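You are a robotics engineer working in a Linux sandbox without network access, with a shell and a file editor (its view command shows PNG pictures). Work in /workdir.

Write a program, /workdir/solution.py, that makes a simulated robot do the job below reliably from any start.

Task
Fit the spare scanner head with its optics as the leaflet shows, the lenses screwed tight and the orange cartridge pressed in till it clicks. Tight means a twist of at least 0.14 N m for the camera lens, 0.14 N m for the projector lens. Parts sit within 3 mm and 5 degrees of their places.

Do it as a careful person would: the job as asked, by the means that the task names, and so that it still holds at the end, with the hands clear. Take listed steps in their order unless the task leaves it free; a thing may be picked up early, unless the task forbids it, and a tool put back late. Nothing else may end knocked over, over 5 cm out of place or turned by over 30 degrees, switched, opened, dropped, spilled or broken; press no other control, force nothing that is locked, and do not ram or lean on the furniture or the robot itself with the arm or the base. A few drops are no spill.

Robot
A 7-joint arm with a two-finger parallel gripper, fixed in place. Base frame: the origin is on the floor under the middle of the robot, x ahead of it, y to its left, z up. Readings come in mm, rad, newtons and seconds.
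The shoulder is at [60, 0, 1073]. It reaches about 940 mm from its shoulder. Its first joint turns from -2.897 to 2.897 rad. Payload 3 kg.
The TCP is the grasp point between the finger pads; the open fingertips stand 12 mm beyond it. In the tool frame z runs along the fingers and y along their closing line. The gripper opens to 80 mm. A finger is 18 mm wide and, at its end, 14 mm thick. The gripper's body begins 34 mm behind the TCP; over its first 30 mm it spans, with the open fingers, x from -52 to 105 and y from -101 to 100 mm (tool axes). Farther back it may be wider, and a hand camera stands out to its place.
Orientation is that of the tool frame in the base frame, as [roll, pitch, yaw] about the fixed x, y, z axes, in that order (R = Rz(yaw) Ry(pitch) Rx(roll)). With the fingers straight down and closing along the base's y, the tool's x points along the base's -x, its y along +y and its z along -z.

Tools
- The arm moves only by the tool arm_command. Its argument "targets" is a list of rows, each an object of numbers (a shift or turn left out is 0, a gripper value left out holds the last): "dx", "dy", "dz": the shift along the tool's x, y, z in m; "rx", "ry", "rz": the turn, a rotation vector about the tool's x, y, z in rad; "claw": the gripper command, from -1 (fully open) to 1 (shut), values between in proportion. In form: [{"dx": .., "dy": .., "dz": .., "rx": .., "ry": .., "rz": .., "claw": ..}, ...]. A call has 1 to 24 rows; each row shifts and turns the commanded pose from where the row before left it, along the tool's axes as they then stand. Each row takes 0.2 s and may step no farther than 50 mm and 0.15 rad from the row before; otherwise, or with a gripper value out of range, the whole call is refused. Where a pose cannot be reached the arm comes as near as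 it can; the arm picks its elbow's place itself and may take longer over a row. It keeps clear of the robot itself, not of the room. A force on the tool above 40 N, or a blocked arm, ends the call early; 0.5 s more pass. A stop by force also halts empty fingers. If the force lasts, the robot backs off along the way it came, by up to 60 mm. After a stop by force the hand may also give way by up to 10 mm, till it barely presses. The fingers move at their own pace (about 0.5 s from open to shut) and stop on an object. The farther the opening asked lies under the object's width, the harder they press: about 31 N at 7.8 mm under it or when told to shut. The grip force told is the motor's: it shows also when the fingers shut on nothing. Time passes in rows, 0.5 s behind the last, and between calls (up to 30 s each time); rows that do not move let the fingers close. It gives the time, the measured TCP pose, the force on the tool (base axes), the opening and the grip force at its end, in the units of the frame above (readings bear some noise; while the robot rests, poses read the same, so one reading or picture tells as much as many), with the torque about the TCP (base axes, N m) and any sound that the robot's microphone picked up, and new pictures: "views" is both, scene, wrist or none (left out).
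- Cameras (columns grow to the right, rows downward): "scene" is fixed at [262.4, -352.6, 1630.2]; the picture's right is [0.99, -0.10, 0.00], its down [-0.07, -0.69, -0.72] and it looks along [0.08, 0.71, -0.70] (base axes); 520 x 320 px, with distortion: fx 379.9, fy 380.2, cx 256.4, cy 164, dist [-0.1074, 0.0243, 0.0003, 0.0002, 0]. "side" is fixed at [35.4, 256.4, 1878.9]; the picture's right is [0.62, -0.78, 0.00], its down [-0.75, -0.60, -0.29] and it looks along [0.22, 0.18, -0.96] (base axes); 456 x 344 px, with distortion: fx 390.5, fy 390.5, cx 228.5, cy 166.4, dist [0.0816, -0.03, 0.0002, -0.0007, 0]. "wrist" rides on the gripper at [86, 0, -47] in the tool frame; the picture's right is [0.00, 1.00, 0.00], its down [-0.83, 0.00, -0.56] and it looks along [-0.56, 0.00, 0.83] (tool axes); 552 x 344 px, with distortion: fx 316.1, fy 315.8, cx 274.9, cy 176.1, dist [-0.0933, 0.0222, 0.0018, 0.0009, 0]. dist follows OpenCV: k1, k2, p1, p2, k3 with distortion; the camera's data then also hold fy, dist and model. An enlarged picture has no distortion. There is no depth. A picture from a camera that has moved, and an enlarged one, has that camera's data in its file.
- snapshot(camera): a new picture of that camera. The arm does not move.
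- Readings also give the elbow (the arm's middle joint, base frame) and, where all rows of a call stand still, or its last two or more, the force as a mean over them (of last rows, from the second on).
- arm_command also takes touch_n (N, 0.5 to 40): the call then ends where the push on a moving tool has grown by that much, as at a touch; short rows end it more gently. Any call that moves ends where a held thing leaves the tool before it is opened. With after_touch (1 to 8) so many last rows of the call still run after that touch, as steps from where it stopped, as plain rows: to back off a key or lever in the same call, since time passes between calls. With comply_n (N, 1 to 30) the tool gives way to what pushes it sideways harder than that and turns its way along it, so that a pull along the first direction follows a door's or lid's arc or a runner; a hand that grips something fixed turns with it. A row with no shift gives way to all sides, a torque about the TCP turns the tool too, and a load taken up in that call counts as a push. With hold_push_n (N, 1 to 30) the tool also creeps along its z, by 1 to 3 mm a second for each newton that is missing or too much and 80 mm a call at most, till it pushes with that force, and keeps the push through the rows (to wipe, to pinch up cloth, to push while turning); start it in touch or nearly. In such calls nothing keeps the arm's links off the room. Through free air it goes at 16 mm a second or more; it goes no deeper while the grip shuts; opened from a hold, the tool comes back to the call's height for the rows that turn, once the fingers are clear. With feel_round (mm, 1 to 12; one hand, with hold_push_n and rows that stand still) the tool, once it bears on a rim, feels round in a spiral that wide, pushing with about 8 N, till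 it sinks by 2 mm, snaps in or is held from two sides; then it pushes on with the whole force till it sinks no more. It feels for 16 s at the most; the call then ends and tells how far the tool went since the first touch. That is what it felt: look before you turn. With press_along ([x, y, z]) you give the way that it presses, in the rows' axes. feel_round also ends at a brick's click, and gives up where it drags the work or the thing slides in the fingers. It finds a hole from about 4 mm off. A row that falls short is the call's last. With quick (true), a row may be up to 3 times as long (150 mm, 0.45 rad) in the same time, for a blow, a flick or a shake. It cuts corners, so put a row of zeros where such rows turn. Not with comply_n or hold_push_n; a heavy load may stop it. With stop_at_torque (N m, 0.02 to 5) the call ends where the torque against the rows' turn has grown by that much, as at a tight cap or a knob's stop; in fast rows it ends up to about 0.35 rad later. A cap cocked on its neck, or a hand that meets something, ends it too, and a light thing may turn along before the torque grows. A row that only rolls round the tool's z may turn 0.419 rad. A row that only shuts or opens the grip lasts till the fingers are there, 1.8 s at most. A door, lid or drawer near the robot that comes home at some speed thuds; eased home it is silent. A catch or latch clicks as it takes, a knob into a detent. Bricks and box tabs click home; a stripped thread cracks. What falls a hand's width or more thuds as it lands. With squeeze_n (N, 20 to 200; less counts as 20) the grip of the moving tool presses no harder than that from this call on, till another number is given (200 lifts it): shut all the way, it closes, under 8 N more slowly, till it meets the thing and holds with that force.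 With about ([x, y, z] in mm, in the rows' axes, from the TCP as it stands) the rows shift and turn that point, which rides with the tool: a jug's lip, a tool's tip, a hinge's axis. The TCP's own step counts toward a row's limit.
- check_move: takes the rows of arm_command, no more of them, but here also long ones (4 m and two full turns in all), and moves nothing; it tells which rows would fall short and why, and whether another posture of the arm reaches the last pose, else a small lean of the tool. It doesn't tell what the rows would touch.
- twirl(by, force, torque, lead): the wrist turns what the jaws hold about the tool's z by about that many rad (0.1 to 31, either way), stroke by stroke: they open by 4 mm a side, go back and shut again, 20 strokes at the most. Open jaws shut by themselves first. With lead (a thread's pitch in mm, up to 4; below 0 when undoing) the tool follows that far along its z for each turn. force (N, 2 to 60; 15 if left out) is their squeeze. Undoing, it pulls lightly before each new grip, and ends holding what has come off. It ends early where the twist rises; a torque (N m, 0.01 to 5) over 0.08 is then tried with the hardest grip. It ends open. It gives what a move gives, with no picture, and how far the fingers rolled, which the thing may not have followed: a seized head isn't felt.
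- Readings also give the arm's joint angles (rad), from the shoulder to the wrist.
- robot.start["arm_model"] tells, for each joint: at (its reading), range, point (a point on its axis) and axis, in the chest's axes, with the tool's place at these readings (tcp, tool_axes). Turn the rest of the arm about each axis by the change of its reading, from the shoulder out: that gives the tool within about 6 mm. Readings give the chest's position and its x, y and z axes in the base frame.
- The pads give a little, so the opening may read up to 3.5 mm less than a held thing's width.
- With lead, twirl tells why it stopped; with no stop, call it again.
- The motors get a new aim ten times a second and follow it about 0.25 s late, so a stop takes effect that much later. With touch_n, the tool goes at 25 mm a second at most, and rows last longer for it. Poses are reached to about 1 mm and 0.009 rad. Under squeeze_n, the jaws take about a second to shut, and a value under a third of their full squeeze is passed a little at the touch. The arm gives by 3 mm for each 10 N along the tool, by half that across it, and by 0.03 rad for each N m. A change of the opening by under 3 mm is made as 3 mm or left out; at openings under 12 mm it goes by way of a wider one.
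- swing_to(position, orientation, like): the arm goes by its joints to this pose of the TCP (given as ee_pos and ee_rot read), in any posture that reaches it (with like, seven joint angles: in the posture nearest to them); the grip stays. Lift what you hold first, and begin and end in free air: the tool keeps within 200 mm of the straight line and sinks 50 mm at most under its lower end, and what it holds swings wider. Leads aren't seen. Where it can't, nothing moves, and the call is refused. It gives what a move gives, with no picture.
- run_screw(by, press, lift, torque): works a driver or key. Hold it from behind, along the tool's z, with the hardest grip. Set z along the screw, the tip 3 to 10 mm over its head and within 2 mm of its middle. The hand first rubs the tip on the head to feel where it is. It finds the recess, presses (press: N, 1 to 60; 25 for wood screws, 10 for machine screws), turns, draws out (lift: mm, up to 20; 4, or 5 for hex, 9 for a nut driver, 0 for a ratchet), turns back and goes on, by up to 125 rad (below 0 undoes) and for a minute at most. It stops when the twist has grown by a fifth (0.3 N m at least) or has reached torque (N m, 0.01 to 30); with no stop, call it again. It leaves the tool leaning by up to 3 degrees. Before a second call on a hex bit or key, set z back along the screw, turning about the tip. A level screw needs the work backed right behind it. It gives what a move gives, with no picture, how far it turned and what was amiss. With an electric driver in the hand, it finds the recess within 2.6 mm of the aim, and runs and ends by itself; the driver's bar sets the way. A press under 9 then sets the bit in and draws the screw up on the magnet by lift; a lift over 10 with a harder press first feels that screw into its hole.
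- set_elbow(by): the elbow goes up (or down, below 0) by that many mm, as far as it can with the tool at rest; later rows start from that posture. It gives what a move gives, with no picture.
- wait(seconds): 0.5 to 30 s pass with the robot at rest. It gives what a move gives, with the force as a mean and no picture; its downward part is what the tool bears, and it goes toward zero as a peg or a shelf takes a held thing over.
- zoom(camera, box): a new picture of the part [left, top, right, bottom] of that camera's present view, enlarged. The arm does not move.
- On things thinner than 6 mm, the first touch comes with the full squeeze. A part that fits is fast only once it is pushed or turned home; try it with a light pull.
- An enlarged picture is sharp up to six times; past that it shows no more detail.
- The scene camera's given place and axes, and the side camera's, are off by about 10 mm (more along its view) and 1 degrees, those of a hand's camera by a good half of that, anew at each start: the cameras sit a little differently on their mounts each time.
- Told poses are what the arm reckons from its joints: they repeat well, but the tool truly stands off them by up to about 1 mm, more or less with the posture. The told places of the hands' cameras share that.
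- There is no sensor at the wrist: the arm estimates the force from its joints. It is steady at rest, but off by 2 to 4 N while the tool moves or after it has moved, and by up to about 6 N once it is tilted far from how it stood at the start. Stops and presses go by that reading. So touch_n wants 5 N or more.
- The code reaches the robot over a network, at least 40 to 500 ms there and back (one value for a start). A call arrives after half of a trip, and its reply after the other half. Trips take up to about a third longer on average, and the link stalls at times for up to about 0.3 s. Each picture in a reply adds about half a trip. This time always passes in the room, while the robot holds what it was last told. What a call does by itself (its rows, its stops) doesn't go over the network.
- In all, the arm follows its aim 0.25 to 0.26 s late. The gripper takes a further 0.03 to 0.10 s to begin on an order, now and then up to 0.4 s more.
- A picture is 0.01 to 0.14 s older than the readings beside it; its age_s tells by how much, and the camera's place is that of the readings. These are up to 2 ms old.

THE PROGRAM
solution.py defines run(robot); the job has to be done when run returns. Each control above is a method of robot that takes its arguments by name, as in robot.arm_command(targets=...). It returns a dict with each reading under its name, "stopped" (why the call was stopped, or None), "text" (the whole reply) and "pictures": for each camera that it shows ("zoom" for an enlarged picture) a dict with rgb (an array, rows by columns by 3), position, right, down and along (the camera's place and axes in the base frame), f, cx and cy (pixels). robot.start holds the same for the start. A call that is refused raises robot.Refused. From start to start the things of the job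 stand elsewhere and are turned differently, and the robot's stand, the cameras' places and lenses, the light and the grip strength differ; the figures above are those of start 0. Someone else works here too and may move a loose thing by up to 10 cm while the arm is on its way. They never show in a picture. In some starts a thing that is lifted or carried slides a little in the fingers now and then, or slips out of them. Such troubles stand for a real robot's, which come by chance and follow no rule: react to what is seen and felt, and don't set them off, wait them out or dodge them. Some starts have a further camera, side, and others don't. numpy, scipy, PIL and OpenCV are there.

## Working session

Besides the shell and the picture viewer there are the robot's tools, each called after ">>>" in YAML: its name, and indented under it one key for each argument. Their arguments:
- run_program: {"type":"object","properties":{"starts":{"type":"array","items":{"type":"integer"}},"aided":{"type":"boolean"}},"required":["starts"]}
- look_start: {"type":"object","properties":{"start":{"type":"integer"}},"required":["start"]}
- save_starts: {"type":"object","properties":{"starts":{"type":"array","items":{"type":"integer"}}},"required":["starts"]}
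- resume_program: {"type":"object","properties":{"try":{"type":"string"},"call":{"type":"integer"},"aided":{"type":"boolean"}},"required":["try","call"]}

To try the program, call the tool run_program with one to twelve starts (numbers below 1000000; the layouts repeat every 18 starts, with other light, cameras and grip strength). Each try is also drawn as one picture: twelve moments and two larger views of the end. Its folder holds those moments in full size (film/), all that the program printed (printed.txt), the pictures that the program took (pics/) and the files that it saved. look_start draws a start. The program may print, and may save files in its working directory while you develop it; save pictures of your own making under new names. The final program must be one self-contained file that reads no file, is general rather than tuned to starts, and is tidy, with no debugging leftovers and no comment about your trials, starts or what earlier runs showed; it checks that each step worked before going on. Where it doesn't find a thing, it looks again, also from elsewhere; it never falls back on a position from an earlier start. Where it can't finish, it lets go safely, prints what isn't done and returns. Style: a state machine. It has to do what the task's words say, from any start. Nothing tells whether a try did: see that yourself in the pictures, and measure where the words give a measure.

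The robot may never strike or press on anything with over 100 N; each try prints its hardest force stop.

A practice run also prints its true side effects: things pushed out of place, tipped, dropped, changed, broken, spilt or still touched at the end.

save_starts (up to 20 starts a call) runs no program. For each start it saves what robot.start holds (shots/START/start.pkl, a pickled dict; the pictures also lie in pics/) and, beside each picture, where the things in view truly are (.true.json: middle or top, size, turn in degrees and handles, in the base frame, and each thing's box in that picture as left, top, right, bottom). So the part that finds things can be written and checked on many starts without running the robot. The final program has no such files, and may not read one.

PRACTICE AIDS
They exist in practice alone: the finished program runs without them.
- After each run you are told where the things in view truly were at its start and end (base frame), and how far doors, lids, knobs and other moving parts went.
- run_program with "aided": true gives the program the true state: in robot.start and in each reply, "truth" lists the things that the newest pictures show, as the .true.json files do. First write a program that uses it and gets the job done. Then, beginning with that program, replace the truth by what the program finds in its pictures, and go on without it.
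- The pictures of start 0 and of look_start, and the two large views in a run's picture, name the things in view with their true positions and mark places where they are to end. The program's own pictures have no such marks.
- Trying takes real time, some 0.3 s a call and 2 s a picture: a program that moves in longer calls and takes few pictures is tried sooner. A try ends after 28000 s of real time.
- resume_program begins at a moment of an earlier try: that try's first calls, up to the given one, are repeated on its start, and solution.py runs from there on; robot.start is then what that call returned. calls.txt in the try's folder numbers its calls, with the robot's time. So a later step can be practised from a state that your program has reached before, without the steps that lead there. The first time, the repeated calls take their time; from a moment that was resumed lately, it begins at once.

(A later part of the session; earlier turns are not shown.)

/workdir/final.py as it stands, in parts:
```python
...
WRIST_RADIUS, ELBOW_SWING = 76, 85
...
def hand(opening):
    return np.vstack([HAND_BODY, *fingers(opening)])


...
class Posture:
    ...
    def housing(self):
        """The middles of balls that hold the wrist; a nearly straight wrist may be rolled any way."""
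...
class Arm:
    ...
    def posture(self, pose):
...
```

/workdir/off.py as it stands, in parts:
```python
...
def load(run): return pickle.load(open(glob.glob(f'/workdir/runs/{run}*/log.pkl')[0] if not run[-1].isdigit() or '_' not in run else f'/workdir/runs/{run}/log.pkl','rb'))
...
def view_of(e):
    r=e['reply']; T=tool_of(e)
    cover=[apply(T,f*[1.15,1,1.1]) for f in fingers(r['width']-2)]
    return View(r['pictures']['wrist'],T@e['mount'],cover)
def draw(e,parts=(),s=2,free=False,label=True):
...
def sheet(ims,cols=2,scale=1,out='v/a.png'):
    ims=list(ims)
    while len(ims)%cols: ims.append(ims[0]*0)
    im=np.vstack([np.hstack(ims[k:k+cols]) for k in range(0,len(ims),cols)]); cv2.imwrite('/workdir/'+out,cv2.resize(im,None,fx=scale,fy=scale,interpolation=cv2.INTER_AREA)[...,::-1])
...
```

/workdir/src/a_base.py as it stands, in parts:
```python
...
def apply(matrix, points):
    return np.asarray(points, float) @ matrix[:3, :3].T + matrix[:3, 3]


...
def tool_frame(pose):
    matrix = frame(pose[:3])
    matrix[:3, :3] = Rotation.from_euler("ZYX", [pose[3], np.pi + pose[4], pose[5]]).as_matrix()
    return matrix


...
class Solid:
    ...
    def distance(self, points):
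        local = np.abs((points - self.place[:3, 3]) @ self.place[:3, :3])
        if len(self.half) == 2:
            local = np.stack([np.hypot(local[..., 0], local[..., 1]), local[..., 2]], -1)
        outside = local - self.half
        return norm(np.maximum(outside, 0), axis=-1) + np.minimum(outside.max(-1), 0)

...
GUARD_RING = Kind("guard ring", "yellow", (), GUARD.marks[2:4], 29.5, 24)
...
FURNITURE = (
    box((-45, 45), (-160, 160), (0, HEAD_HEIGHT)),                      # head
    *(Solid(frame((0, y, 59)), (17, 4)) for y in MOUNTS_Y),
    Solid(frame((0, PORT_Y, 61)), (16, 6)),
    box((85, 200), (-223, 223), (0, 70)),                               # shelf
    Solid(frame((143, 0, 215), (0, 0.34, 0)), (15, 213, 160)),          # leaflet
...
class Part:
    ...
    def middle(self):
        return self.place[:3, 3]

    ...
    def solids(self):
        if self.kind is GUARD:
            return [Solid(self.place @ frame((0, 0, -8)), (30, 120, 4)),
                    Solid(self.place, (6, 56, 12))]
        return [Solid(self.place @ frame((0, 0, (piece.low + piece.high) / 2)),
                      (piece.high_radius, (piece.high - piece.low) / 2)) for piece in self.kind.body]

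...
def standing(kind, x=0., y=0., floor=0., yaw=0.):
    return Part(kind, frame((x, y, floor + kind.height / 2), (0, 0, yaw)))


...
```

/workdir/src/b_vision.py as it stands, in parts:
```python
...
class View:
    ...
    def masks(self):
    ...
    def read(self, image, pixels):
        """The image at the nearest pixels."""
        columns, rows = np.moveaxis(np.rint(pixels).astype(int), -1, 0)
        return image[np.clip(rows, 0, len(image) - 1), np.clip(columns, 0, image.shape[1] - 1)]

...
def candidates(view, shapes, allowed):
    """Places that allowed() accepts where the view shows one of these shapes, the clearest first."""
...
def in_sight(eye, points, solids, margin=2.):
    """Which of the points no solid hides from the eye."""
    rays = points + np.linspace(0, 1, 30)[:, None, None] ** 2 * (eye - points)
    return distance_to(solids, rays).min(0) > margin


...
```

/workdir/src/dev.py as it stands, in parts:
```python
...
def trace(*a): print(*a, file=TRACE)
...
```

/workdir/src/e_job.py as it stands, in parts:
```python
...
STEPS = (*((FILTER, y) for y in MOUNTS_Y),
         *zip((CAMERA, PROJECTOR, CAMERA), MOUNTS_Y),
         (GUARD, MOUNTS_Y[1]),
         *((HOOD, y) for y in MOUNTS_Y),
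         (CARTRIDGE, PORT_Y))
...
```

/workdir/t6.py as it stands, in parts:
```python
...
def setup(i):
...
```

>>> run_program:
  starts: [168,171,172,173,174,175,176,177,178,179]

```text
start 168: the program ran to its end; ended at 847 s after 496 calls; force stops 0; side effects: none; picture: runs/036_start168/film.png
truly, at the start (base frame, mm): blue filter middle [378.0, 577.0, 749.0], turned -114.0 degrees; lens hood middle [864.0, 371.0, 754.0], turned -24.0 degrees; blue filter middle [277.0, 605.0, 749.0], turned -143.0 degrees; lens hood middle [648.0, 210.0, 754.0], turned -1.0 degrees; blue filter middle [185.0, 653.0, 749.0], turned 177.0 degrees; lens hood middle [802.0, 191.0, 754.0], turned 61.0 degrees; yellow lens guard middle [521.0, 384.0, 752.0], turned 128.0 degrees; camera lens middle [171.0, 731.0, 765.0], turned 60.0 degrees; projector lens middle [439.0, 749.0, 765.0], turned -54.0 degrees; camera lens middle [273.0, 697.0, 765.0], turned 5.0 degrees; drying cartridge middle [797.0, 306.0, 751.0], turned 84.0 degrees
truly, at the end (base frame, mm): blue filter middle [573.0, 488.0, 804.0], turned -113.0 degrees; lens hood middle [637.0, 424.0, 839.0], turned -58.0 degrees; blue filter middle [510.0, 552.0, 804.0], turned -143.0 degrees; lens hood middle [509.0, 552.0, 839.0], turned -2.0 degrees; blue filter middle [637.0, 424.0, 804.0], turned 162.0 degrees; lens hood middle [572.0, 488.0, 839.0], turned 61.0 degrees; yellow lens guard middle [573.0, 488.0, 807.0], turned 135.0 degrees; camera lens middle [636.0, 424.0, 820.0], turned 126.0 degrees; projector lens middle [573.0, 488.0, 820.0], turned 15.0 degrees; camera lens middle [509.0, 552.0, 820.0], turned 74.0 degrees; drying cartridge middle [682.0, 378.0, 814.0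], turned 18.0 degrees; leaflet middle [690.0, 570.0, 958.0], turned -45.0 degrees; spare scanner head middle [590.0, 470.0, 773.0], turned -45.0 degrees
The head is fitted.
real 630 cpu 44 14:16:15

start 171: the program ran to its end; ended at 866 s after 611 calls; force stops 0; side effects: none; picture: runs/036_start171/film.png
truly, at the start (base frame, mm): blue filter middle [178.0, 744.0, 749.0], turned 160.0 degrees; lens hood middle [509.0, 270.0, 754.0], turned 137.0 degrees; blue filter middle [224.0, 513.0, 749.0], turned 128.0 degrees; lens hood middle [618.0, 112.0, 754.0], turned -16.0 degrees; blue filter middle [119.0, 680.0, 749.0], turned -76.0 degrees; lens hood middle [640.0, 309.0, 754.0], turned 7.0 degrees; yellow lens guard middle [386.0, 384.0, 752.0], turned -40.0 degrees; camera lens middle [330.0, 749.0, 765.0], turned 63.0 degrees; projector lens middle [272.0, 680.0, 765.0], turned 66.0 degrees; camera lens middle [178.0, 627.0, 765.0], turned -126.0 degrees; drying cartridge middle [540.0, 163.0, 751.0], turned 117.0 degrees; spare scanner head middle [449.0, 470.0, 773.0], turned -45.0 degrees; leaflet middle [548.0, 570.0, 958.0], turned -45.0 degrees
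truly, at the end (base frame, mm): blue filter middle [495.0, 424.0, 804.0], turned 173.0 degrees; lens hood middle [367.0, 552.0, 839.0], turned 137.0 degrees; blue filter middle [368.0, 551.0, 804.0], turned 125.0 degrees; lens hood middle [432.0, 488.0, 839.0], turned -16.0 degrees; blue filter middle [431.0, 488.0, 804.0], turned -42.0 degrees; lens hood middle [495.0, 424.0, 839.0], turned -67.0 degrees; yellow lens guard middle [432.0, 488.0, 807.0], turned -45.0 degrees; camera lens middle [495.0, 424.0, 820.0], turned 136.0 degrees; projector lens middle [431.0, 488.0, 820.0], turned 136.0 degrees; camera lens middle [368.0, 551.0, 820.0], turned -57.0 degrees; drying cartridge middle [541.0, 378.0, 814.0], turned 58.0 degrees; leaflet middle [548.0, 570.0, 958.0], turned -45.0 degrees; spare scanner head middle [449.0, 470.0, 773.0], turned -45.0 degrees
bring: the arm was stopped: stopped in row 4: the held thing left the tool; the commanded pose is now the measured one
take: the filter did not come along
bring: the arm was stopped: stopped in row 3: the held thing left the tool; the commanded pose is now the measured one
bring: the arm was stopped: stopped in row 4: the held thing left the tool; the commanded pose is now the measured one
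The head is fitted.
real 694 cpu 83 14:15:49

start 172: the program ran to its end; ended at 878 s after 486 calls; force stops 0; side effects: none; picture: runs/036_start172/film.png
truly, at the start (base frame, mm): blue filter middle [418.0, 615.0, 749.0], turned -74.0 degrees; lens hood middle [832.0, 313.0, 754.0], turned 124.0 degrees; blue filter middle [390.0, 486.0, 749.0], turned 44.0 degrees; lens hood middle [751.0, 262.0, 754.0], turned -20.0 degrees; blue filter middle [284.0, 719.0, 749.0], turned -160.0 degrees; lens hood middle [635.0, 197.0, 754.0], turned -173.0 degrees; yellow lens guard middle [456.0, 330.0, 752.0], turned -45.0 degrees; camera lens middle [329.0, 449.0, 765.0], turned 60.0 degrees; projector lens middle [372.0, 664.0, 765.0], turned 3.0 degrees; camera lens middle [313.0, 596.0, 765.0], turned 3.0 degrees; drying cartridge middle [718.0, 126.0, 751.0], turned -27.0 degrees; leaflet middle [654.0, 534.0, 958.0], turned -45.0 degrees; spare scanner head middle [555.0, 435.0, 773.0], turned -45.0 degrees
truly, at the end (base frame, mm): blue filter middle [538.0, 452.0, 804.0], turned -33.0 degrees; lens hood middle [602.0, 389.0, 839.0], turned 129.0 degrees; blue filter middle [474.0, 517.0, 804.0], turned 44.0 degrees; lens hood middle [537.0, 453.0, 839.0], turned -56.0 degrees; blue filter middle [601.0, 389.0, 804.0], turned -146.0 degrees; lens hood middle [474.0, 517.0, 839.0], turned -173.0 degrees; yellow lens guard middle [538.0, 453.0, 807.0], turned -45.0 degrees; camera lens middle [474.0, 516.0, 820.0], turned 129.0 degrees; projector lens middle [537.0, 452.0, 820.0], turned 72.0 degrees; camera lens middle [601.0, 389.0, 820.0], turned 72.0 degrees; drying cartridge middle [647.0, 343.0, 814.0], turned 36.0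 degrees; leaflet middle [654.0, 534.0, 958.0], turned -45.0 degrees; spare scanner head middle [555.0, 435.0, 773.0], turned -45.0 degrees
The head is fitted.
real 634 cpu 41 14:16:32

start 173: the program ran to its end; ended at 709 s after 498 calls; force stops 0; side effects: none; picture: runs/036_start173/film.png
truly, at the start (base frame, mm): blue filter middle [256.0, 612.0, 749.0], turned -159.0 degrees; lens hood middle [627.0, 331.0, 754.0], turned 125.0 degrees; blue filter middle [142.0, 796.0, 749.0], turned 133.0 degrees; lens hood middle [744.0, 340.0, 754.0], turned 77.0 degrees; blue filter middle [203.0, 671.0, 749.0], turned -95.0 degrees; lens hood middle [669.0, 191.0, 754.0], turned -159.0 degrees; yellow lens guard middle [406.0, 327.0, 752.0], turned 132.0 degrees; camera lens middle [358.0, 750.0, 765.0], turned 90.0 degrees; projector lens middle [148.0, 586.0, 765.0], turned -137.0 degrees; camera lens middle [292.0, 463.0, 765.0], turned 6.0 degrees; drying cartridge middle [708.0, 249.0, 751.0], turned -32.0 degrees; leaflet middle [548.0, 570.0, 958.0], turned -45.0 degrees; spare scanner head middle [449.0, 470.0, 773.0], turned -45.0 degrees
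truly, at the end (base frame, mm): blue filter middle [368.0, 551.0, 804.0], turned -131.0 degrees; lens hood middle [432.0, 488.0, 839.0], turned 65.0 degrees; blue filter middle [495.0, 424.0, 804.0], turned 133.0 degrees; lens hood middle [495.0, 425.0, 839.0], turned 17.0 degrees; blue filter middle [431.0, 488.0, 804.0], turned -95.0 degrees; lens hood middle [367.0, 552.0, 839.0], turned -159.0 degrees; yellow lens guard middle [432.0, 488.0, 807.0], turned 135.0 degrees; camera lens middle [495.0, 424.0, 820.0], turned 82.0 degrees; projector lens middle [431.0, 488.0, 820.0], turned -69.0 degrees; camera lens middle [368.0, 551.0, 820.0], turned 74.0 degrees; drying cartridge middle [541.0, 378.0, 814.0], turned 53.0 degrees; leaflet middle [548.0, 570.0, 958.0], turned -45.0 degrees; spare scanner head middle [449.0, 470.0, 773.0], turned -45.0 degrees
The head is fitted.
real 553 cpu 40 14:15:48

start 174: the program ran to its end; ended at 864 s after 499 calls; force stops 0; side effects: none; picture: runs/036_start174/film.png
truly, at the start (base frame, mm): blue filter middle [122.0, 586.0, 749.0], turned 161.0 degrees; lens hood middle [530.0, 196.0, 754.0], turned -140.0 degrees; blue filter middle [147.0, 644.0, 749.0], turned 39.0 degrees; lens hood middle [748.0, 145.0, 754.0], turned 24.0 degrees; blue filter middle [202.0, 586.0, 749.0], turned -154.0 degrees; lens hood middle [698.0, 297.0, 754.0], turned 98.0 degrees; yellow lens guard middle [401.0, 352.0, 752.0], turned -43.0 degrees; camera lens middle [296.0, 584.0, 765.0], turned 4.0 degrees; projector lens middle [268.0, 497.0, 765.0], turned -106.0 degrees; camera lens middle [311.0, 722.0, 765.0], turned 122.0 degrees; drying cartridge middle [345.0, 319.0, 751.0], turned 155.0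 degrees
truly, at the end (base frame, mm): blue filter middle [403.0, 516.0, 804.0], turned 162.0 degrees; lens hood middle [403.0, 516.0, 839.0], turned -140.0 degrees; blue filter middle [530.0, 389.0, 804.0], turned 39.0 degrees; lens hood middle [467.0, 452.0, 839.0], turned 24.0 degrees; blue filter middle [467.0, 453.0, 804.0], turned -122.0 degrees; lens hood middle [531.0, 389.0, 839.0], turned 84.0 degrees; yellow lens guard middle [467.0, 453.0, 807.0], turned -45.0 degrees; camera lens middle [403.0, 516.0, 820.0], turned 73.0 degrees; projector lens middle [467.0, 453.0, 820.0], turned -52.0 degrees; camera lens middle [530.0, 389.0, 820.0], turned -156.0 degrees; drying cartridge middle [576.0, 343.0, 814.0], turned 156.0 degrees; leaflet middle [584.0, 534.0, 958.0], turned -45.0 degrees; spare scanner head middle [484.0, 435.0, 773.0], turned -45.0 degrees
set_down: the arm was stopped: stopped in row 8: the held thing left the tool; the commanded pose is now the measured one
bring: the arm was stopped: stopped in row 4: the held thing left the tool; the commanded pose is now the measured one
The head is fitted.
real 650 cpu 59 14:16:30

start 175: the program ran to its end; ended at 601 s after 473 calls; force stops 0; side effects: none; picture: runs/036_start175/film.png
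truly, at the start (base frame, mm): blue filter middle [349.0, 511.0, 749.0], turned 134.0 degrees; lens hood middle [812.0, 287.0, 754.0], turned -83.0 degrees; blue filter middle [386.0, 572.0, 749.0], turned 106.0 degrees; lens hood middle [726.0, 206.0, 754.0], turned -127.0 degrees; blue filter middle [364.0, 643.0, 749.0], turned 44.0 degrees; lens hood middle [735.0, 103.0, 754.0], turned 141.0 degrees; yellow lens guard middle [472.0, 272.0, 752.0], turned 151.0 degrees; camera lens middle [306.0, 407.0, 765.0], turned 4.0 degrees; projector lens middle [264.0, 531.0, 765.0], turned 17.0 degrees; camera lens middle [145.0, 662.0, 765.0], turned -28.0 degrees; drying cartridge middle [577.0, 132.0, 751.0], turned 153.0 degrees
truly, at the end (base frame, mm): blue filter middle [439.0, 481.0, 804.0], turned 180.0 degrees; lens hood middle [812.0, 287.0, 754.0], turned -83.0 degrees; blue filter middle [502.0, 417.0, 804.0], turned 165.0 degrees; lens hood middle [726.0, 206.0, 754.0], turned -127.0 degrees; blue filter middle [566.0, 354.0, 804.0], turned 61.0 degrees; lens hood middle [735.0, 103.0, 754.0], turned 141.0 degrees; yellow lens guard middle [420.0, 314.0, 752.0], turned 152.0 degrees; camera lens middle [438.0, 481.0, 820.0], turned 65.0 degrees; projector lens middle [502.0, 417.0, 820.0], turned 85.0 degrees; camera lens middle [565.0, 353.0, 820.0], turned 40.0 degrees; drying cartridge middle [577.0, 132.0, 751.0], turned 153.0 degrees; leaflet middle [619.0, 499.0, 958.0], turned -45.0 degrees; spare scanner head middle [519.0, 399.0, 773.0], turned -45.0 degrees
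bring: the arm was stopped: stopped in row 6: the held thing left the tool; the commanded pose is now the measured one
survey: no guard is to be seen
Not done: guard, hood, hood, hood, cartridge
real 461 cpu 43 14:16:10

start 176: the program ran to its end; ended at 862 s after 567 calls; force stops 0; side effects: none; picture: runs/036_start176/film.png
truly, at the start (base frame, mm): blue filter middle [424.0, 651.0, 749.0], turned 164.0 degrees; lens hood middle [594.0, 211.0, 754.0], turned -100.0 degrees; blue filter middle [391.0, 808.0, 749.0], turned -130.0 degrees; lens hood middle [840.0, 271.0, 754.0], turned -40.0 degrees; blue filter middle [312.0, 701.0, 749.0], turned -41.0 degrees; lens hood middle [649.0, 138.0, 754.0], turned 178.0 degrees; yellow lens guard middle [435.0, 333.0, 752.0], turned -44.0 degrees; camera lens middle [298.0, 567.0, 765.0], turned 98.0 degrees; projector lens middle [265.0, 761.0, 765.0], turned -29.0 degrees; camera lens middle [170.0, 629.0, 765.0], turned 17.0 degrees; drying cartridge middle [521.0, 350.0, 751.0], turned -75.0 degrees; spare scanner head middle [555.0, 435.0, 773.0], turned -45.0 degrees; leaflet middle [654.0, 534.0, 958.0], turned -45.0 degrees
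truly, at the end (base frame, mm): blue filter middle [537.0, 453.0, 804.0], turned -178.0 degrees; lens hood middle [474.0, 517.0, 839.0], turned -99.0 degrees; blue filter middle [601.0, 389.0, 804.0], turned 129.0 degrees; lens hood middle [602.0, 389.0, 839.0], turned -35.0 degrees; blue filter middle [474.0, 516.0, 804.0], turned -68.0 degrees; lens hood middle [538.0, 452.0, 839.0], turned 177.0 degrees; yellow lens guard middle [538.0, 452.0, 807.0], turned -45.0 degrees; camera lens middle [474.0, 516.0, 820.0], turned 167.0 degrees; projector lens middle [537.0, 452.0, 820.0], turned 39.0 degrees; camera lens middle [601.0, 389.0, 820.0], turned 68.0 degrees; drying cartridge middle [647.0, 343.0, 814.0], turned 81.0 degrees; leaflet middle [654.0, 534.0, 958.0], turned -45.0 degrees; spare scanner head middle [555.0, 435.0, 773.0], turned -45.0 degrees
The head is fitted.
real 680 cpu 61 14:16:11

start 177: the program ran to its end; ended at 755 s after 516 calls; force stops 0; side effects: none; picture: runs/036_start177/film.png
truly, at the start (base frame, mm): blue filter middle [551.0, 211.0, 749.0], turned -45.0 degrees; lens hood middle [486.0, -446.0, 754.0], turned 125.0 degrees; blue filter middle [471.0, 131.0, 749.0], turned 146.0 degrees; lens hood middle [599.0, -384.0, 754.0], turned 30.0 degrees; blue filter middle [483.0, 214.0, 749.0], turned -91.0 degrees; lens hood middle [450.0, -331.0, 754.0], turned -152.0 degrees; yellow lens guard middle [426.0, -151.0, 752.0], turned -94.0 degrees; camera lens middle [552.0, 91.0, 765.0], turned 139.0 degrees; projector lens middle [689.0, 176.0, 765.0], turned -35.0 degrees; camera lens middle [448.0, 33.0, 765.0], turned -28.0 degrees; drying cartridge middle [665.0, -442.0, 751.0], turned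 -83.0 degrees; leaflet middle [690.0, -135.0, 958.0], turned -90.0 degrees; spare scanner head middle [550.0, -135.0, 773.0], turned -90.0 degrees
truly, at the end (base frame, mm): blue filter middle [550.0, -200.0, 804.0], turned -22.0 degrees; lens hood middle [550.0, -111.0, 839.0], turned 125.0 degrees; blue filter middle [550.0, -20.0, 804.0], turned 133.0 degrees; lens hood middle [550.0, -200.0, 839.0], turned -53.0 degrees; blue filter middle [550.0, -110.0, 804.0], turned -90.0 degrees; lens hood middle [549.0, -20.0, 839.0], turned -152.0 degrees; yellow lens guard middle [550.0, -110.0, 807.0], turned -90.0 degrees; camera lens middle [550.0, -200.0, 820.0], turned -180.0 degrees; projector lens middle [550.0, -110.0, 820.0], turned 80.0 degrees; camera lens middle [550.0, -20.0, 820.0], turned 41.0 degrees; drying cartridge middle [550.0, -265.0, 814.0], turned 4.0 degrees; leaflet middle [690.0, -135.0, 958.0], turned -90.0 degrees; spare scanner head middle [550.0, -135.0, 773.0], turned -90.0 degrees
The head is fitted.
real 604 cpu 45 14:16:16

start 178: the program ran to its end; ended at 780 s after 537 calls; force stops 0; side effects: none; picture: runs/036_start178/film.png
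truly, at the start (base frame, mm): blue filter middle [229.0, -294.0, 749.0], turned 135.0 degrees; lens hood middle [208.0, -599.0, 754.0], turned -129.0 degrees; blue filter middle [407.0, -213.0, 749.0], turned -102.0 degrees; lens hood middle [140.0, -473.0, 754.0], turned -169.0 degrees; blue filter middle [494.0, -185.0, 749.0], turned 26.0 degrees; lens hood middle [179.0, -781.0, 754.0], turned -4.0 degrees; yellow lens guard middle [285.0, -336.0, 752.0], turned -140.0 degrees; camera lens middle [544.0, -233.0, 765.0], turned -121.0 degrees; projector lens middle [678.0, -248.0, 765.0], turned 120.0 degrees; camera lens middle [674.0, -96.0, 765.0], turned 125.0 degrees; drying cartridge middle [263.0, -660.0, 751.0], turned 129.0 degrees; leaflet middle [464.0, -513.0, 958.0], turned -135.0 degrees; spare scanner head middle [364.0, -414.0, 773.0], turned -135.0 degrees
truly, at the end (base frame, mm): blue filter middle [445.0, -333.0, 804.0], turned 135.0 degrees; lens hood middle [381.0, -396.0, 839.0], turned 177.0 degrees; blue filter middle [382.0, -396.0, 804.0], turned -101.0 degrees; lens hood middle [445.0, -333.0, 839.0], turned -169.0 degrees; blue filter middle [318.0, -460.0, 804.0], turned 31.0 degrees; lens hood middle [318.0, -460.0, 839.0], turned 1.0 degrees; yellow lens guard middle [381.0, -396.0, 807.0], turned -135.0 degrees; camera lens middle [445.0, -332.0, 820.0], turned 6.0 degrees; projector lens middle [382.0, -396.0, 820.0], turned -171.0 degrees; camera lens middle [318.0, -460.0, 820.0], turned -167.0 degrees; drying cartridge middle [272.0, -506.0, 814.0], turned -46.0 degrees; leaflet middle [465.0, -515.0, 958.0], turned -135.0 degrees; spare scanner head middle [364.0, -414.0, 773.0], turned -135.0 degrees
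The head is fitted.
real 622 cpu 48 14:15:50

start 179: the program ran to its end; ended at 789 s after 521 calls; force stops 0; side effects: none; picture: runs/036_start179/film.png
truly, at the start (base frame, mm): blue filter middle [462.0, 291.0, 749.0], turned 17.0 degrees; lens hood middle [630.0, -185.0, 754.0], turned 46.0 degrees; blue filter middle [754.0, 362.0, 749.0], turned -88.0 degrees; lens hood middle [719.0, -306.0, 754.0], turned 34.0 degrees; blue filter middle [579.0, 325.0, 749.0], turned -56.0 degrees; lens hood middle [496.0, -295.0, 754.0], turned 139.0 degrees; yellow lens guard middle [457.0, 52.0, 752.0], turned -92.0 degrees; camera lens middle [711.0, 461.0, 765.0], turned 118.0 degrees; projector lens middle [556.0, 437.0, 765.0], turned -145.0 degrees; camera lens middle [466.0, 517.0, 765.0], turned 60.0 degrees; drying cartridge middle [511.0, -188.0, 751.0], turned 14.0 degrees; spare scanner head middle [600.0, 65.0, 773.0], turned -90.0 degrees; leaflet middle [741.0, 65.0, 958.0], turned -90.0 degrees
truly, at the end (base frame, mm): blue filter middle [600.0, 180.0, 804.0], turned 16.0 degrees; lens hood middle [600.0, 90.0, 839.0], turned -13.0 degrees; blue filter middle [600.0, 0.0, 804.0], turned 179.0 degrees; lens hood middle [600.0, 0.0, 839.0], turned 34.0 degrees; blue filter middle [600.0, 90.0, 804.0], turned -24.0 degrees; lens hood middle [600.0, 179.0, 839.0], turned 139.0 degrees; yellow lens guard middle [600.0, 89.0, 807.0], turned -90.0 degrees; camera lens middle [600.0, 0.0, 820.0], turned -173.0 degrees; projector lens middle [600.0, 90.0, 820.0], turned -76.0 degrees; camera lens middle [600.0, 180.0, 820.0], turned 129.0 degrees; drying cartridge middle [600.0, -65.0, 814.0], turned 42.0 degrees;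 leaflet middle [741.0, 65.0, 958.0], turned -90.0 degrees; spare scanner head middle [600.0, 65.0, 773.0], turned -90.0 degrees
The head is fitted.
real 611 cpu 50 14:15:49
```

```bash
cd /workdir && cat > u11.py <<'E'
from off import *
L=load('036_start175')
E=[e for e in L if e['state']=='survey' and e['step']==6]
print(apply(inv(E[0]['bench']),[420,314,752]))
ims=[]
for e in E[:14]:
    v=view_of(e); fx=list(FURNITURE)+[s for k,y in STEPS[:e['step']] for s in standing(k,0,y,k.seat).solids()]
    c=candidates(v,[standing(GUARD_RING)],lambda p:np.ones(len(p),bool))
    print(e['n'],[(p.middle[:2].round(1).tolist(),round(float(p.support),2),bool(in_sight(v.eye,p.middle[None],fx)[0])) for p in c])
    if len(c)>1: ims.append(draw(e,c,s=2))
sheet(ims[:4],2,.7)
E
python3 u11.py; grep -B3 "left the tool" runs/036_start175/trace.txt | cut -c1-120
```

```text
[-130.73   10.5    11.8 ]
366 []
370 []
374 []
378 []
382 []
386 []
390 []
394 []
397 []
401 []
405 []
409 []
414 []
418 []
  #109 t150 n1 [1.2 -66.1 112.7 | 0.002 -0.003 -0.001] F[0.3, 0.4, -2.2] Tz-0.14 w24.0 q7 0.02   
   goal [ -0.21 -65.    76.5    0.     0.    -0.  ]
== insert step 2 cpu 17
  #110 t151 n11 [1.0 -65.3 101.0 | 0.002 -0.002 -0.002] F[-0.6, 0.5, -1.6] Tz-0.15 w0.0 q7 0.03 {'touch_n': 8} row 4: th
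--
== bring step 6 cpu 30
  #358 check every row is in reach
  #359 t482 n5 [-136.5 -12.6 162.4 | 1.856 0.002 0.004] F[0.2, 1.0, -4.0] Tz-0.23 w11.5 q7 -1.91   
  #360 t484 n8 [-46.5 42.7 161.8 | 1.662 -0.002 0.049] F[-1.1, -0.3, -0.9] Tz-0.22 w0.0 q7 -1.47  row 6: the held thing 
   !! Setback('the arm was stopped: stopped in row 6: the held thing left the tool; the commanded pose is now the measurTraceback (most recent call last):
  File "/workdir/u11.py", line 11, in <module>
    sheet(ims[:4],2,.7)
    ~~~~~^^^^^^^^^^^^^^
  File "/workdir/off.py", line 23, in sheet
    im=np.vstack([np.hstack(ims[k:k+cols]) for k in range(0,len(ims),cols)]); cv2.imwrite('/workdir/'+out,cv2.resize(im,None,fx=scale,fy=scale,interpolation=cv2.INTER_AREA)[...,::-1])
    return _nx.concatenate(arrs, 0, dtype=dtype, casting=casting)
           ~~~~~~~~~~~~~~~^^^^^^^^^^^^^^^^^^^^^^^^^^^^^^^^^^^^^^^
ValueError: need at least one array to concatenate
```

View /workdir/v/a.png

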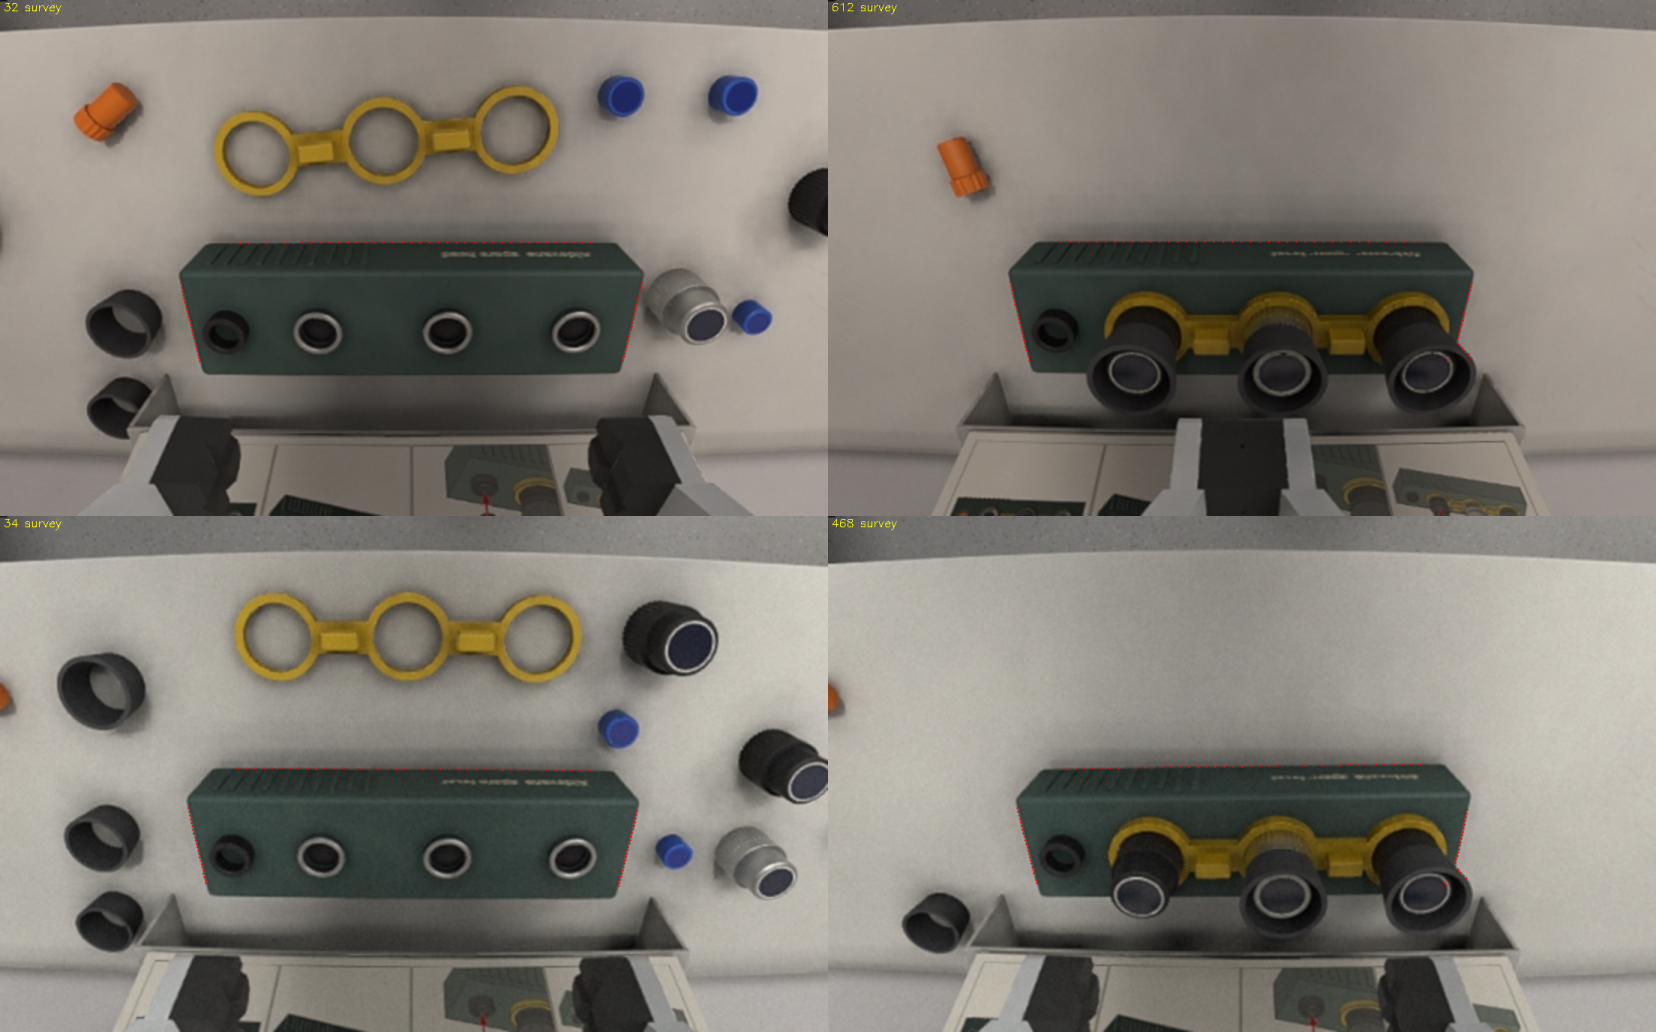

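```bash
cd /workdir && cat > u11.py <<'E'
from off import *
L=load('036_start175')
E=[e for e in L if e['state']=='survey' and e['step']==6]
P=[e for e in L if e['state']=='sight' and e['step']==6]
sheet([draw(e,s=1) for e in (P[0],E[1],E[6],E[7])],2,1.3)
for e in (P[0],E[1]):
    v=view_of(e); m=v.masks['yellow']; print(m.sum(), np.median(v.rgb[m],axis=0) if m.any() else '')
E
python3 u11.py
```

```text
8153 [0.95 0.79 0.31]
5448 [0.92 0.78 0.27]
```

View /workdir/v/a.png

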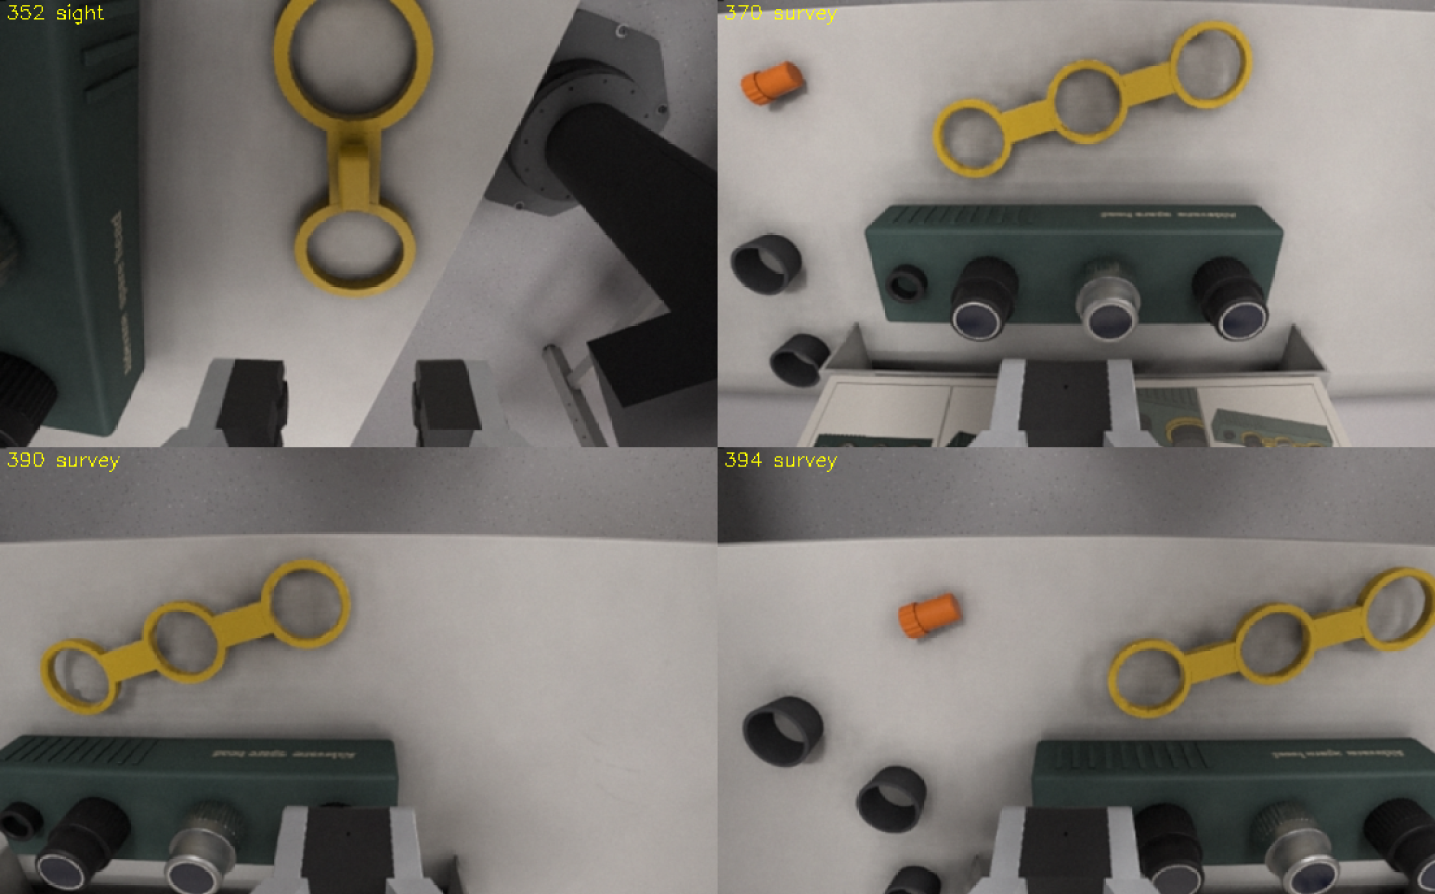

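```bash
cd /workdir && cat > u12.py <<'E'
exec(open('/workdir/t6.py').read().split("if __name__")[0])
import re
run=sys.argv[1]; arm,b,parts=setup(int(run.split('start')[1])%18); st=''; out=[]
for l in open(f'runs/{run}/trace.txt'):
    if l.startswith('=='): st=l.split()[1:4]
    m=re.match(r'  #(\d+) t\d+ n\d+ \[(\S+) (\S+) (\S+) \| (\S+) (\S+) (\S+)\] F(\[.*?\]) Tz\S+ w(\S+) q7 (\S+)',l)
    if m:
        p=np.array(list(map(float,m.groups()[1:7]))); pts=apply(tool_frame(p),hand(float(m[9]))); d=FURNITURE[-2].distance(pts)
        w=FURNITURE[-2].distance(arm.posture(p).housing()).min()-WRIST_RADIUS
        if min(d.min(),w)<float(sys.argv[2]): print(m[1],*st,p,m[8],'hand',d.min().round(),hand(float(m[9]))[d.argmin()].round(),'wrist',w.round(),'q7',m[10])
E
python3 u12.py 036_start178 12 | awk 'NR%1==0' | head -50
```

```text
119 take step 3 [ -2.4  198.3   44.8   -1.04  -0.    -0.  ] [1.1, -2.0, 0.4] hand 10.0 [-19.  74. -34.] wrist 140.0 q7 1.02
120 take step 3 [ -2.8  197.9   44.7   -1.04  -0.01   0.  ] [1.1, -0.9, 0.4] hand 10.0 [-19.  74. -34.] wrist 139.0 q7 1.03
126 bring step 3 [  0.1 114.8 135.6   1.2  -0.   -0. ] [1.2, -1.3, -2.0] hand 9.0 [ -19. -101.  -34.] wrist 169.0 q7 -1.18
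127 insert step 3 [  0.3 115.8 102.9   1.2  -0.   -0. ] [0.2, -0.7, 1.2] hand -2.0 [ -19. -101.  -34.] wrist 158.0 q7 -1.20
128 insert step 3 [ -0.3 114.8 103.2   1.2  -0.   -0. ] [-0.2, -1.3, 0.5] hand -1.0 [ -19. -101.  -34.] wrist 158.0 q7 -1.20
130 probe step 3 [ -1.  115.1 132.6   1.2  -0.   -0. ] [0.0, -0.7, -0.2] hand 9.0 [ -19. -101.  -34.] wrist 169.0 q7 -1.18
131 probe step 3 [  0.3  114.8  133.2    1.21  -0.    -0.  ] [-0.1, -1.3, -0.9] hand 8.0 [ -19. -101.  -34.] wrist 168.0 q7 -1.19
132 probe step 3 [  0.4  114.9  133.2    1.21  -0.    -0.  ] [-0.1, -1.3, -0.9] hand 8.0 [ -19. -101.  -34.] wrist 168.0 q7 -1.19
133 probe step 3 [  0.6  114.8  120.     1.21  -0.    -0.  ] [0.4, -0.5, 1.9] hand 3.0 [ -19. -101.  -34.] wrist 163.0 q7 -1.20
134 screw step 3 [  0.3  115.   124.7    1.21  -0.    -0.  ] [0.3, -0.8, 0.3] hand 5.0 [ -19. -101.  -34.] wrist 165.0 q7 -1.20
135 screw step 3 [  0.3  115.   124.7    1.21  -0.     0.01] [0.7, -1.1, 0.8] hand 6.0 [ -19. -101.  -34.] wrist 166.0 q7 -1.19
136 screw step 3 [  0.4  115.   124.7    1.2    0.01   0.01] [0.6, -1.5, 0.7] hand 6.0 [ -19. -101.  -34.] wrist 166.0 q7 -1.17
137 screw step 3 [ -0.2 114.5 102.4   1.2   0.    0. ] [0.7, -0.4, 0.2] hand -1.0 [ -19. -101.  -34.] wrist 158.0 q7 -1.20
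138 screw step 3 [ -0.3 114.5 102.5   1.2   0.    0. ] [0.6, -0.3, 0.2] hand -1.0 [ -19. -101.  -34.] wrist 158.0 q7 -1.20
139 screw step 3 [ -0.1  115.7  102.1   -1.21   0.    -0.  ] [3.3, -1.4, -0.6] hand -2.0 [-19. 101. -34.] wrist 159.0 q7 1.01
140 screw step 3 [  0.   115.4  102.9   -1.21  -0.     0.  ] [0.2, -1.7, -0.2] hand -2.0 [-19. 101. -34.] wrist 158.0 q7 1.02
141 screw step 3 [ -0.3  115.5  102.6    1.21   0.01   0.  ] [1.1, -1.1, -0.7] hand -1.0 [ -19. -101.  -34.] wrist 159.0 q7 -1.19
142 screw step 3 [ -0.1  115.1  102.7    1.2    0.01   0.  ] [0.8, -1.1, -0.2] hand -1.0 [ -19. -101.  -34.] wrist 158.0 q7 -1.18
143 screw step 3 [ -0.1 115.2 102.6   1.2  -0.    0. ] [0.7, -1.0, -0.8] hand -1.0 [ -19. -101.  -34.] wrist 159.0 q7 -1.19
144 screw step 3 [ -0.1 115.3 102.3  -1.2   0.   -0. ] [-0.1, -1.5, 0.6] hand -2.0 [-19. 101. -34.] wrist 158.0 q7 1.02
145 screw step 3 [ -0.2 115.2 102.3  -1.2   0.   -0. ] [-0.4, -1.7, 0.3] hand -1.0 [-19. 101. -34.] wrist 159.0 q7 1.01
146 screw step 3 [ -0.4  114.8  102.4    1.21  -0.    -0.  ] [0.1, -2.0, -0.7] hand -1.0 [ -19. -101.  -34.] wrist 158.0 q7 -1.19
147 screw step 3 [  0.4 115.  101.7   1.2   0.   -0. ] [0.5, -2.0, -0.3] hand -2.0 [ -19. -101.  -34.] wrist 157.0 q7 -1.19
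148 screw step 3 [  0.  115.1 101.8   1.2   0.   -0. ] [0.7, -1.7, 0.2] hand -2.0 [ -19. -101.  -34.] wrist 157.0 q7 -1.19
149 screw step 3 [  0.   114.8  101.5   -1.21   0.    -0.01] [0.0, -0.4, 0.5] hand -2.0 [-19. 101. -34.] wrist 159.0 q7 1.00
150 screw step 3 [  0.1 114.9 101.5  -1.2  -0.   -0. ] [0.7, -0.5, 0.3] hand -2.0 [-19. 101. -34.] wrist 158.0 q7 1.00
151 screw step 3 [  0.9  114.8  102.1    1.21   0.     0.  ] [0.7, -1.7, 0.6] hand -3.0 [ -19. -101.  -34.] wrist 157.0 q7 -1.20
152 screw step 3 [  0.8 114.9 102.    1.2  -0.    0. ] [0.0, -1.8, 0.9] hand -2.0 [ -19. -101.  -34.] wrist 157.0 q7 -1.19
153 screw step 3 [ -0.1 115.  101.8   1.2   0.   -0. ] [0.1, -1.6, 0.9] hand -2.0 [ -19. -101.  -34.] wrist 158.0 q7 -1.19
154 screw step 3 [ -0.1 114.9 101.5  -1.2   0.   -0. ] [0.8, -0.8, 0.7] hand -2.0 [-19. 101. -34.] wrist 158.0 q7 1.00
155 screw step 3 [ -0.1 114.9 101.5  -1.2   0.   -0. ] [0.7, -0.7, 0.1] hand -2.0 [-19. 101. -34.] wrist 158.0 q7 1.00
156 screw step 3 [  0.3  115.8  101.1    1.21  -0.     0.  ] [1.5, -1.6, -0.1] hand -2.0 [ -19. -101.  -34.] wrist 158.0 q7 -1.20
157 screw step 3 [  0.4 115.6 101.1   1.2  -0.    0. ] [1.8, -1.1, -0.1] hand -2.0 [ -19. -101.  -34.] wrist 158.0 q7 -1.19
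158 screw step 3 [  0.3 115.7 101.    1.2  -0.    0. ] [1.6, -0.6, 0.0] hand -2.0 [ -19. -101.  -34.] wrist 158.0 q7 -1.19
159 screw step 3 [  0.1  114.6  101.    -1.21  -0.    -0.  ] [-2.8, -1.6, 1.0] hand -2.0 [-19. 101. -34.] wrist 158.0 q7 1.02
160 screw step 3 [  0.9 115.5 100.8  -1.2  -0.   -0. ] [0.1, -0.8, 1.0] hand -3.0 [-19. 101. -34.] wrist 157.0 q7 1.02
161 screw step 3 [  0.1 115.2 100.7   1.2  -0.   -0. ] [0.8, -1.3, 0.2] hand -2.0 [ -19. -101.  -34.] wrist 157.0 q7 -1.19
162 screw step 3 [  0.1 115.  100.6   1.2  -0.   -0. ] [0.8, -1.2, 0.4] hand -2.0 [ -19. -101.  -34.] wrist 157.0 q7 -1.18
163 screw step 3 [  0.1 115.1 100.6   1.2  -0.   -0. ] [1.0, -1.4, 0.4] hand -2.0 [ -19. -101.  -34.] wrist 157.0 q7 -1.18
164 screw step 3 [  0.1 115.  100.3  -1.2  -0.   -0. ] [0.4, -1.0, -0.1] hand -2.0 [-19. 101. -34.] wrist 158.0 q7 1.00
165 screw step 3 [  0.2 114.9 100.3  -1.2  -0.   -0. ] [0.8, -1.1, 0.0] hand -2.0 [-19. 101. -34.] wrist 158.0 q7 1.00
166 screw step 3 [  0.1  115.3  100.2    1.21   0.     0.01] [0.6, -2.0, -1.1] hand -2.0 [ -19. -101.  -34.] wrist 158.0 q7 -1.19
167 screw step 3 [  0.1  115.   100.6    1.2    0.     0.01] [0.2, -1.8, -1.0] hand -2.0 [ -19. -101.  -34.] wrist 158.0 q7 -1.19
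168 screw step 3 [  0.1 115.1 100.6   1.2   0.   -0. ] [0.1, -1.6, -1.1] hand -2.0 [ -19. -101.  -34.] wrist 157.0 q7 -1.19
169 screw step 3 [  0.1 115.  100.3  -1.2   0.   -0. ] [0.4, -0.3, 0.8] hand -2.0 [-19. 101. -34.] wrist 158.0 q7 1.01
170 screw step 3 [  0.1 115.  100.4  -1.2  -0.   -0. ] [0.8, -0.2, 0.6] hand -2.0 [-19. 101. -34.] wrist 158.0 q7 1.01
171 screw step 3 [ -0.3  115.3  100.2    1.21   0.01   0.01] [0.1, -0.8, -0.5] hand -2.0 [ -19. -101.  -34.] wrist 158.0 q7 -1.18
172 screw step 3 [ -0.3 115.3 100.2   1.2  -0.   -0. ] [0.9, -1.2, -0.2] hand -2.0 [ -19. -101.  -34.] wrist 157.0 q7 -1.19
173 screw step 3 [ -0.3 115.1 100.2   1.2  -0.    0. ] [0.9, -1.7, -0.4] hand -2.0 [ -19. -101.  -34.] wrist 158.0 q7 -1.19
176 screw step 3 [ -0.4  115.1  100.     1.21  -0.     0.  ] [0.6, 0.5, -0.3] hand -2.0 [ -19. -101.  -34.] wrist 158.0 q7 -1.19
```

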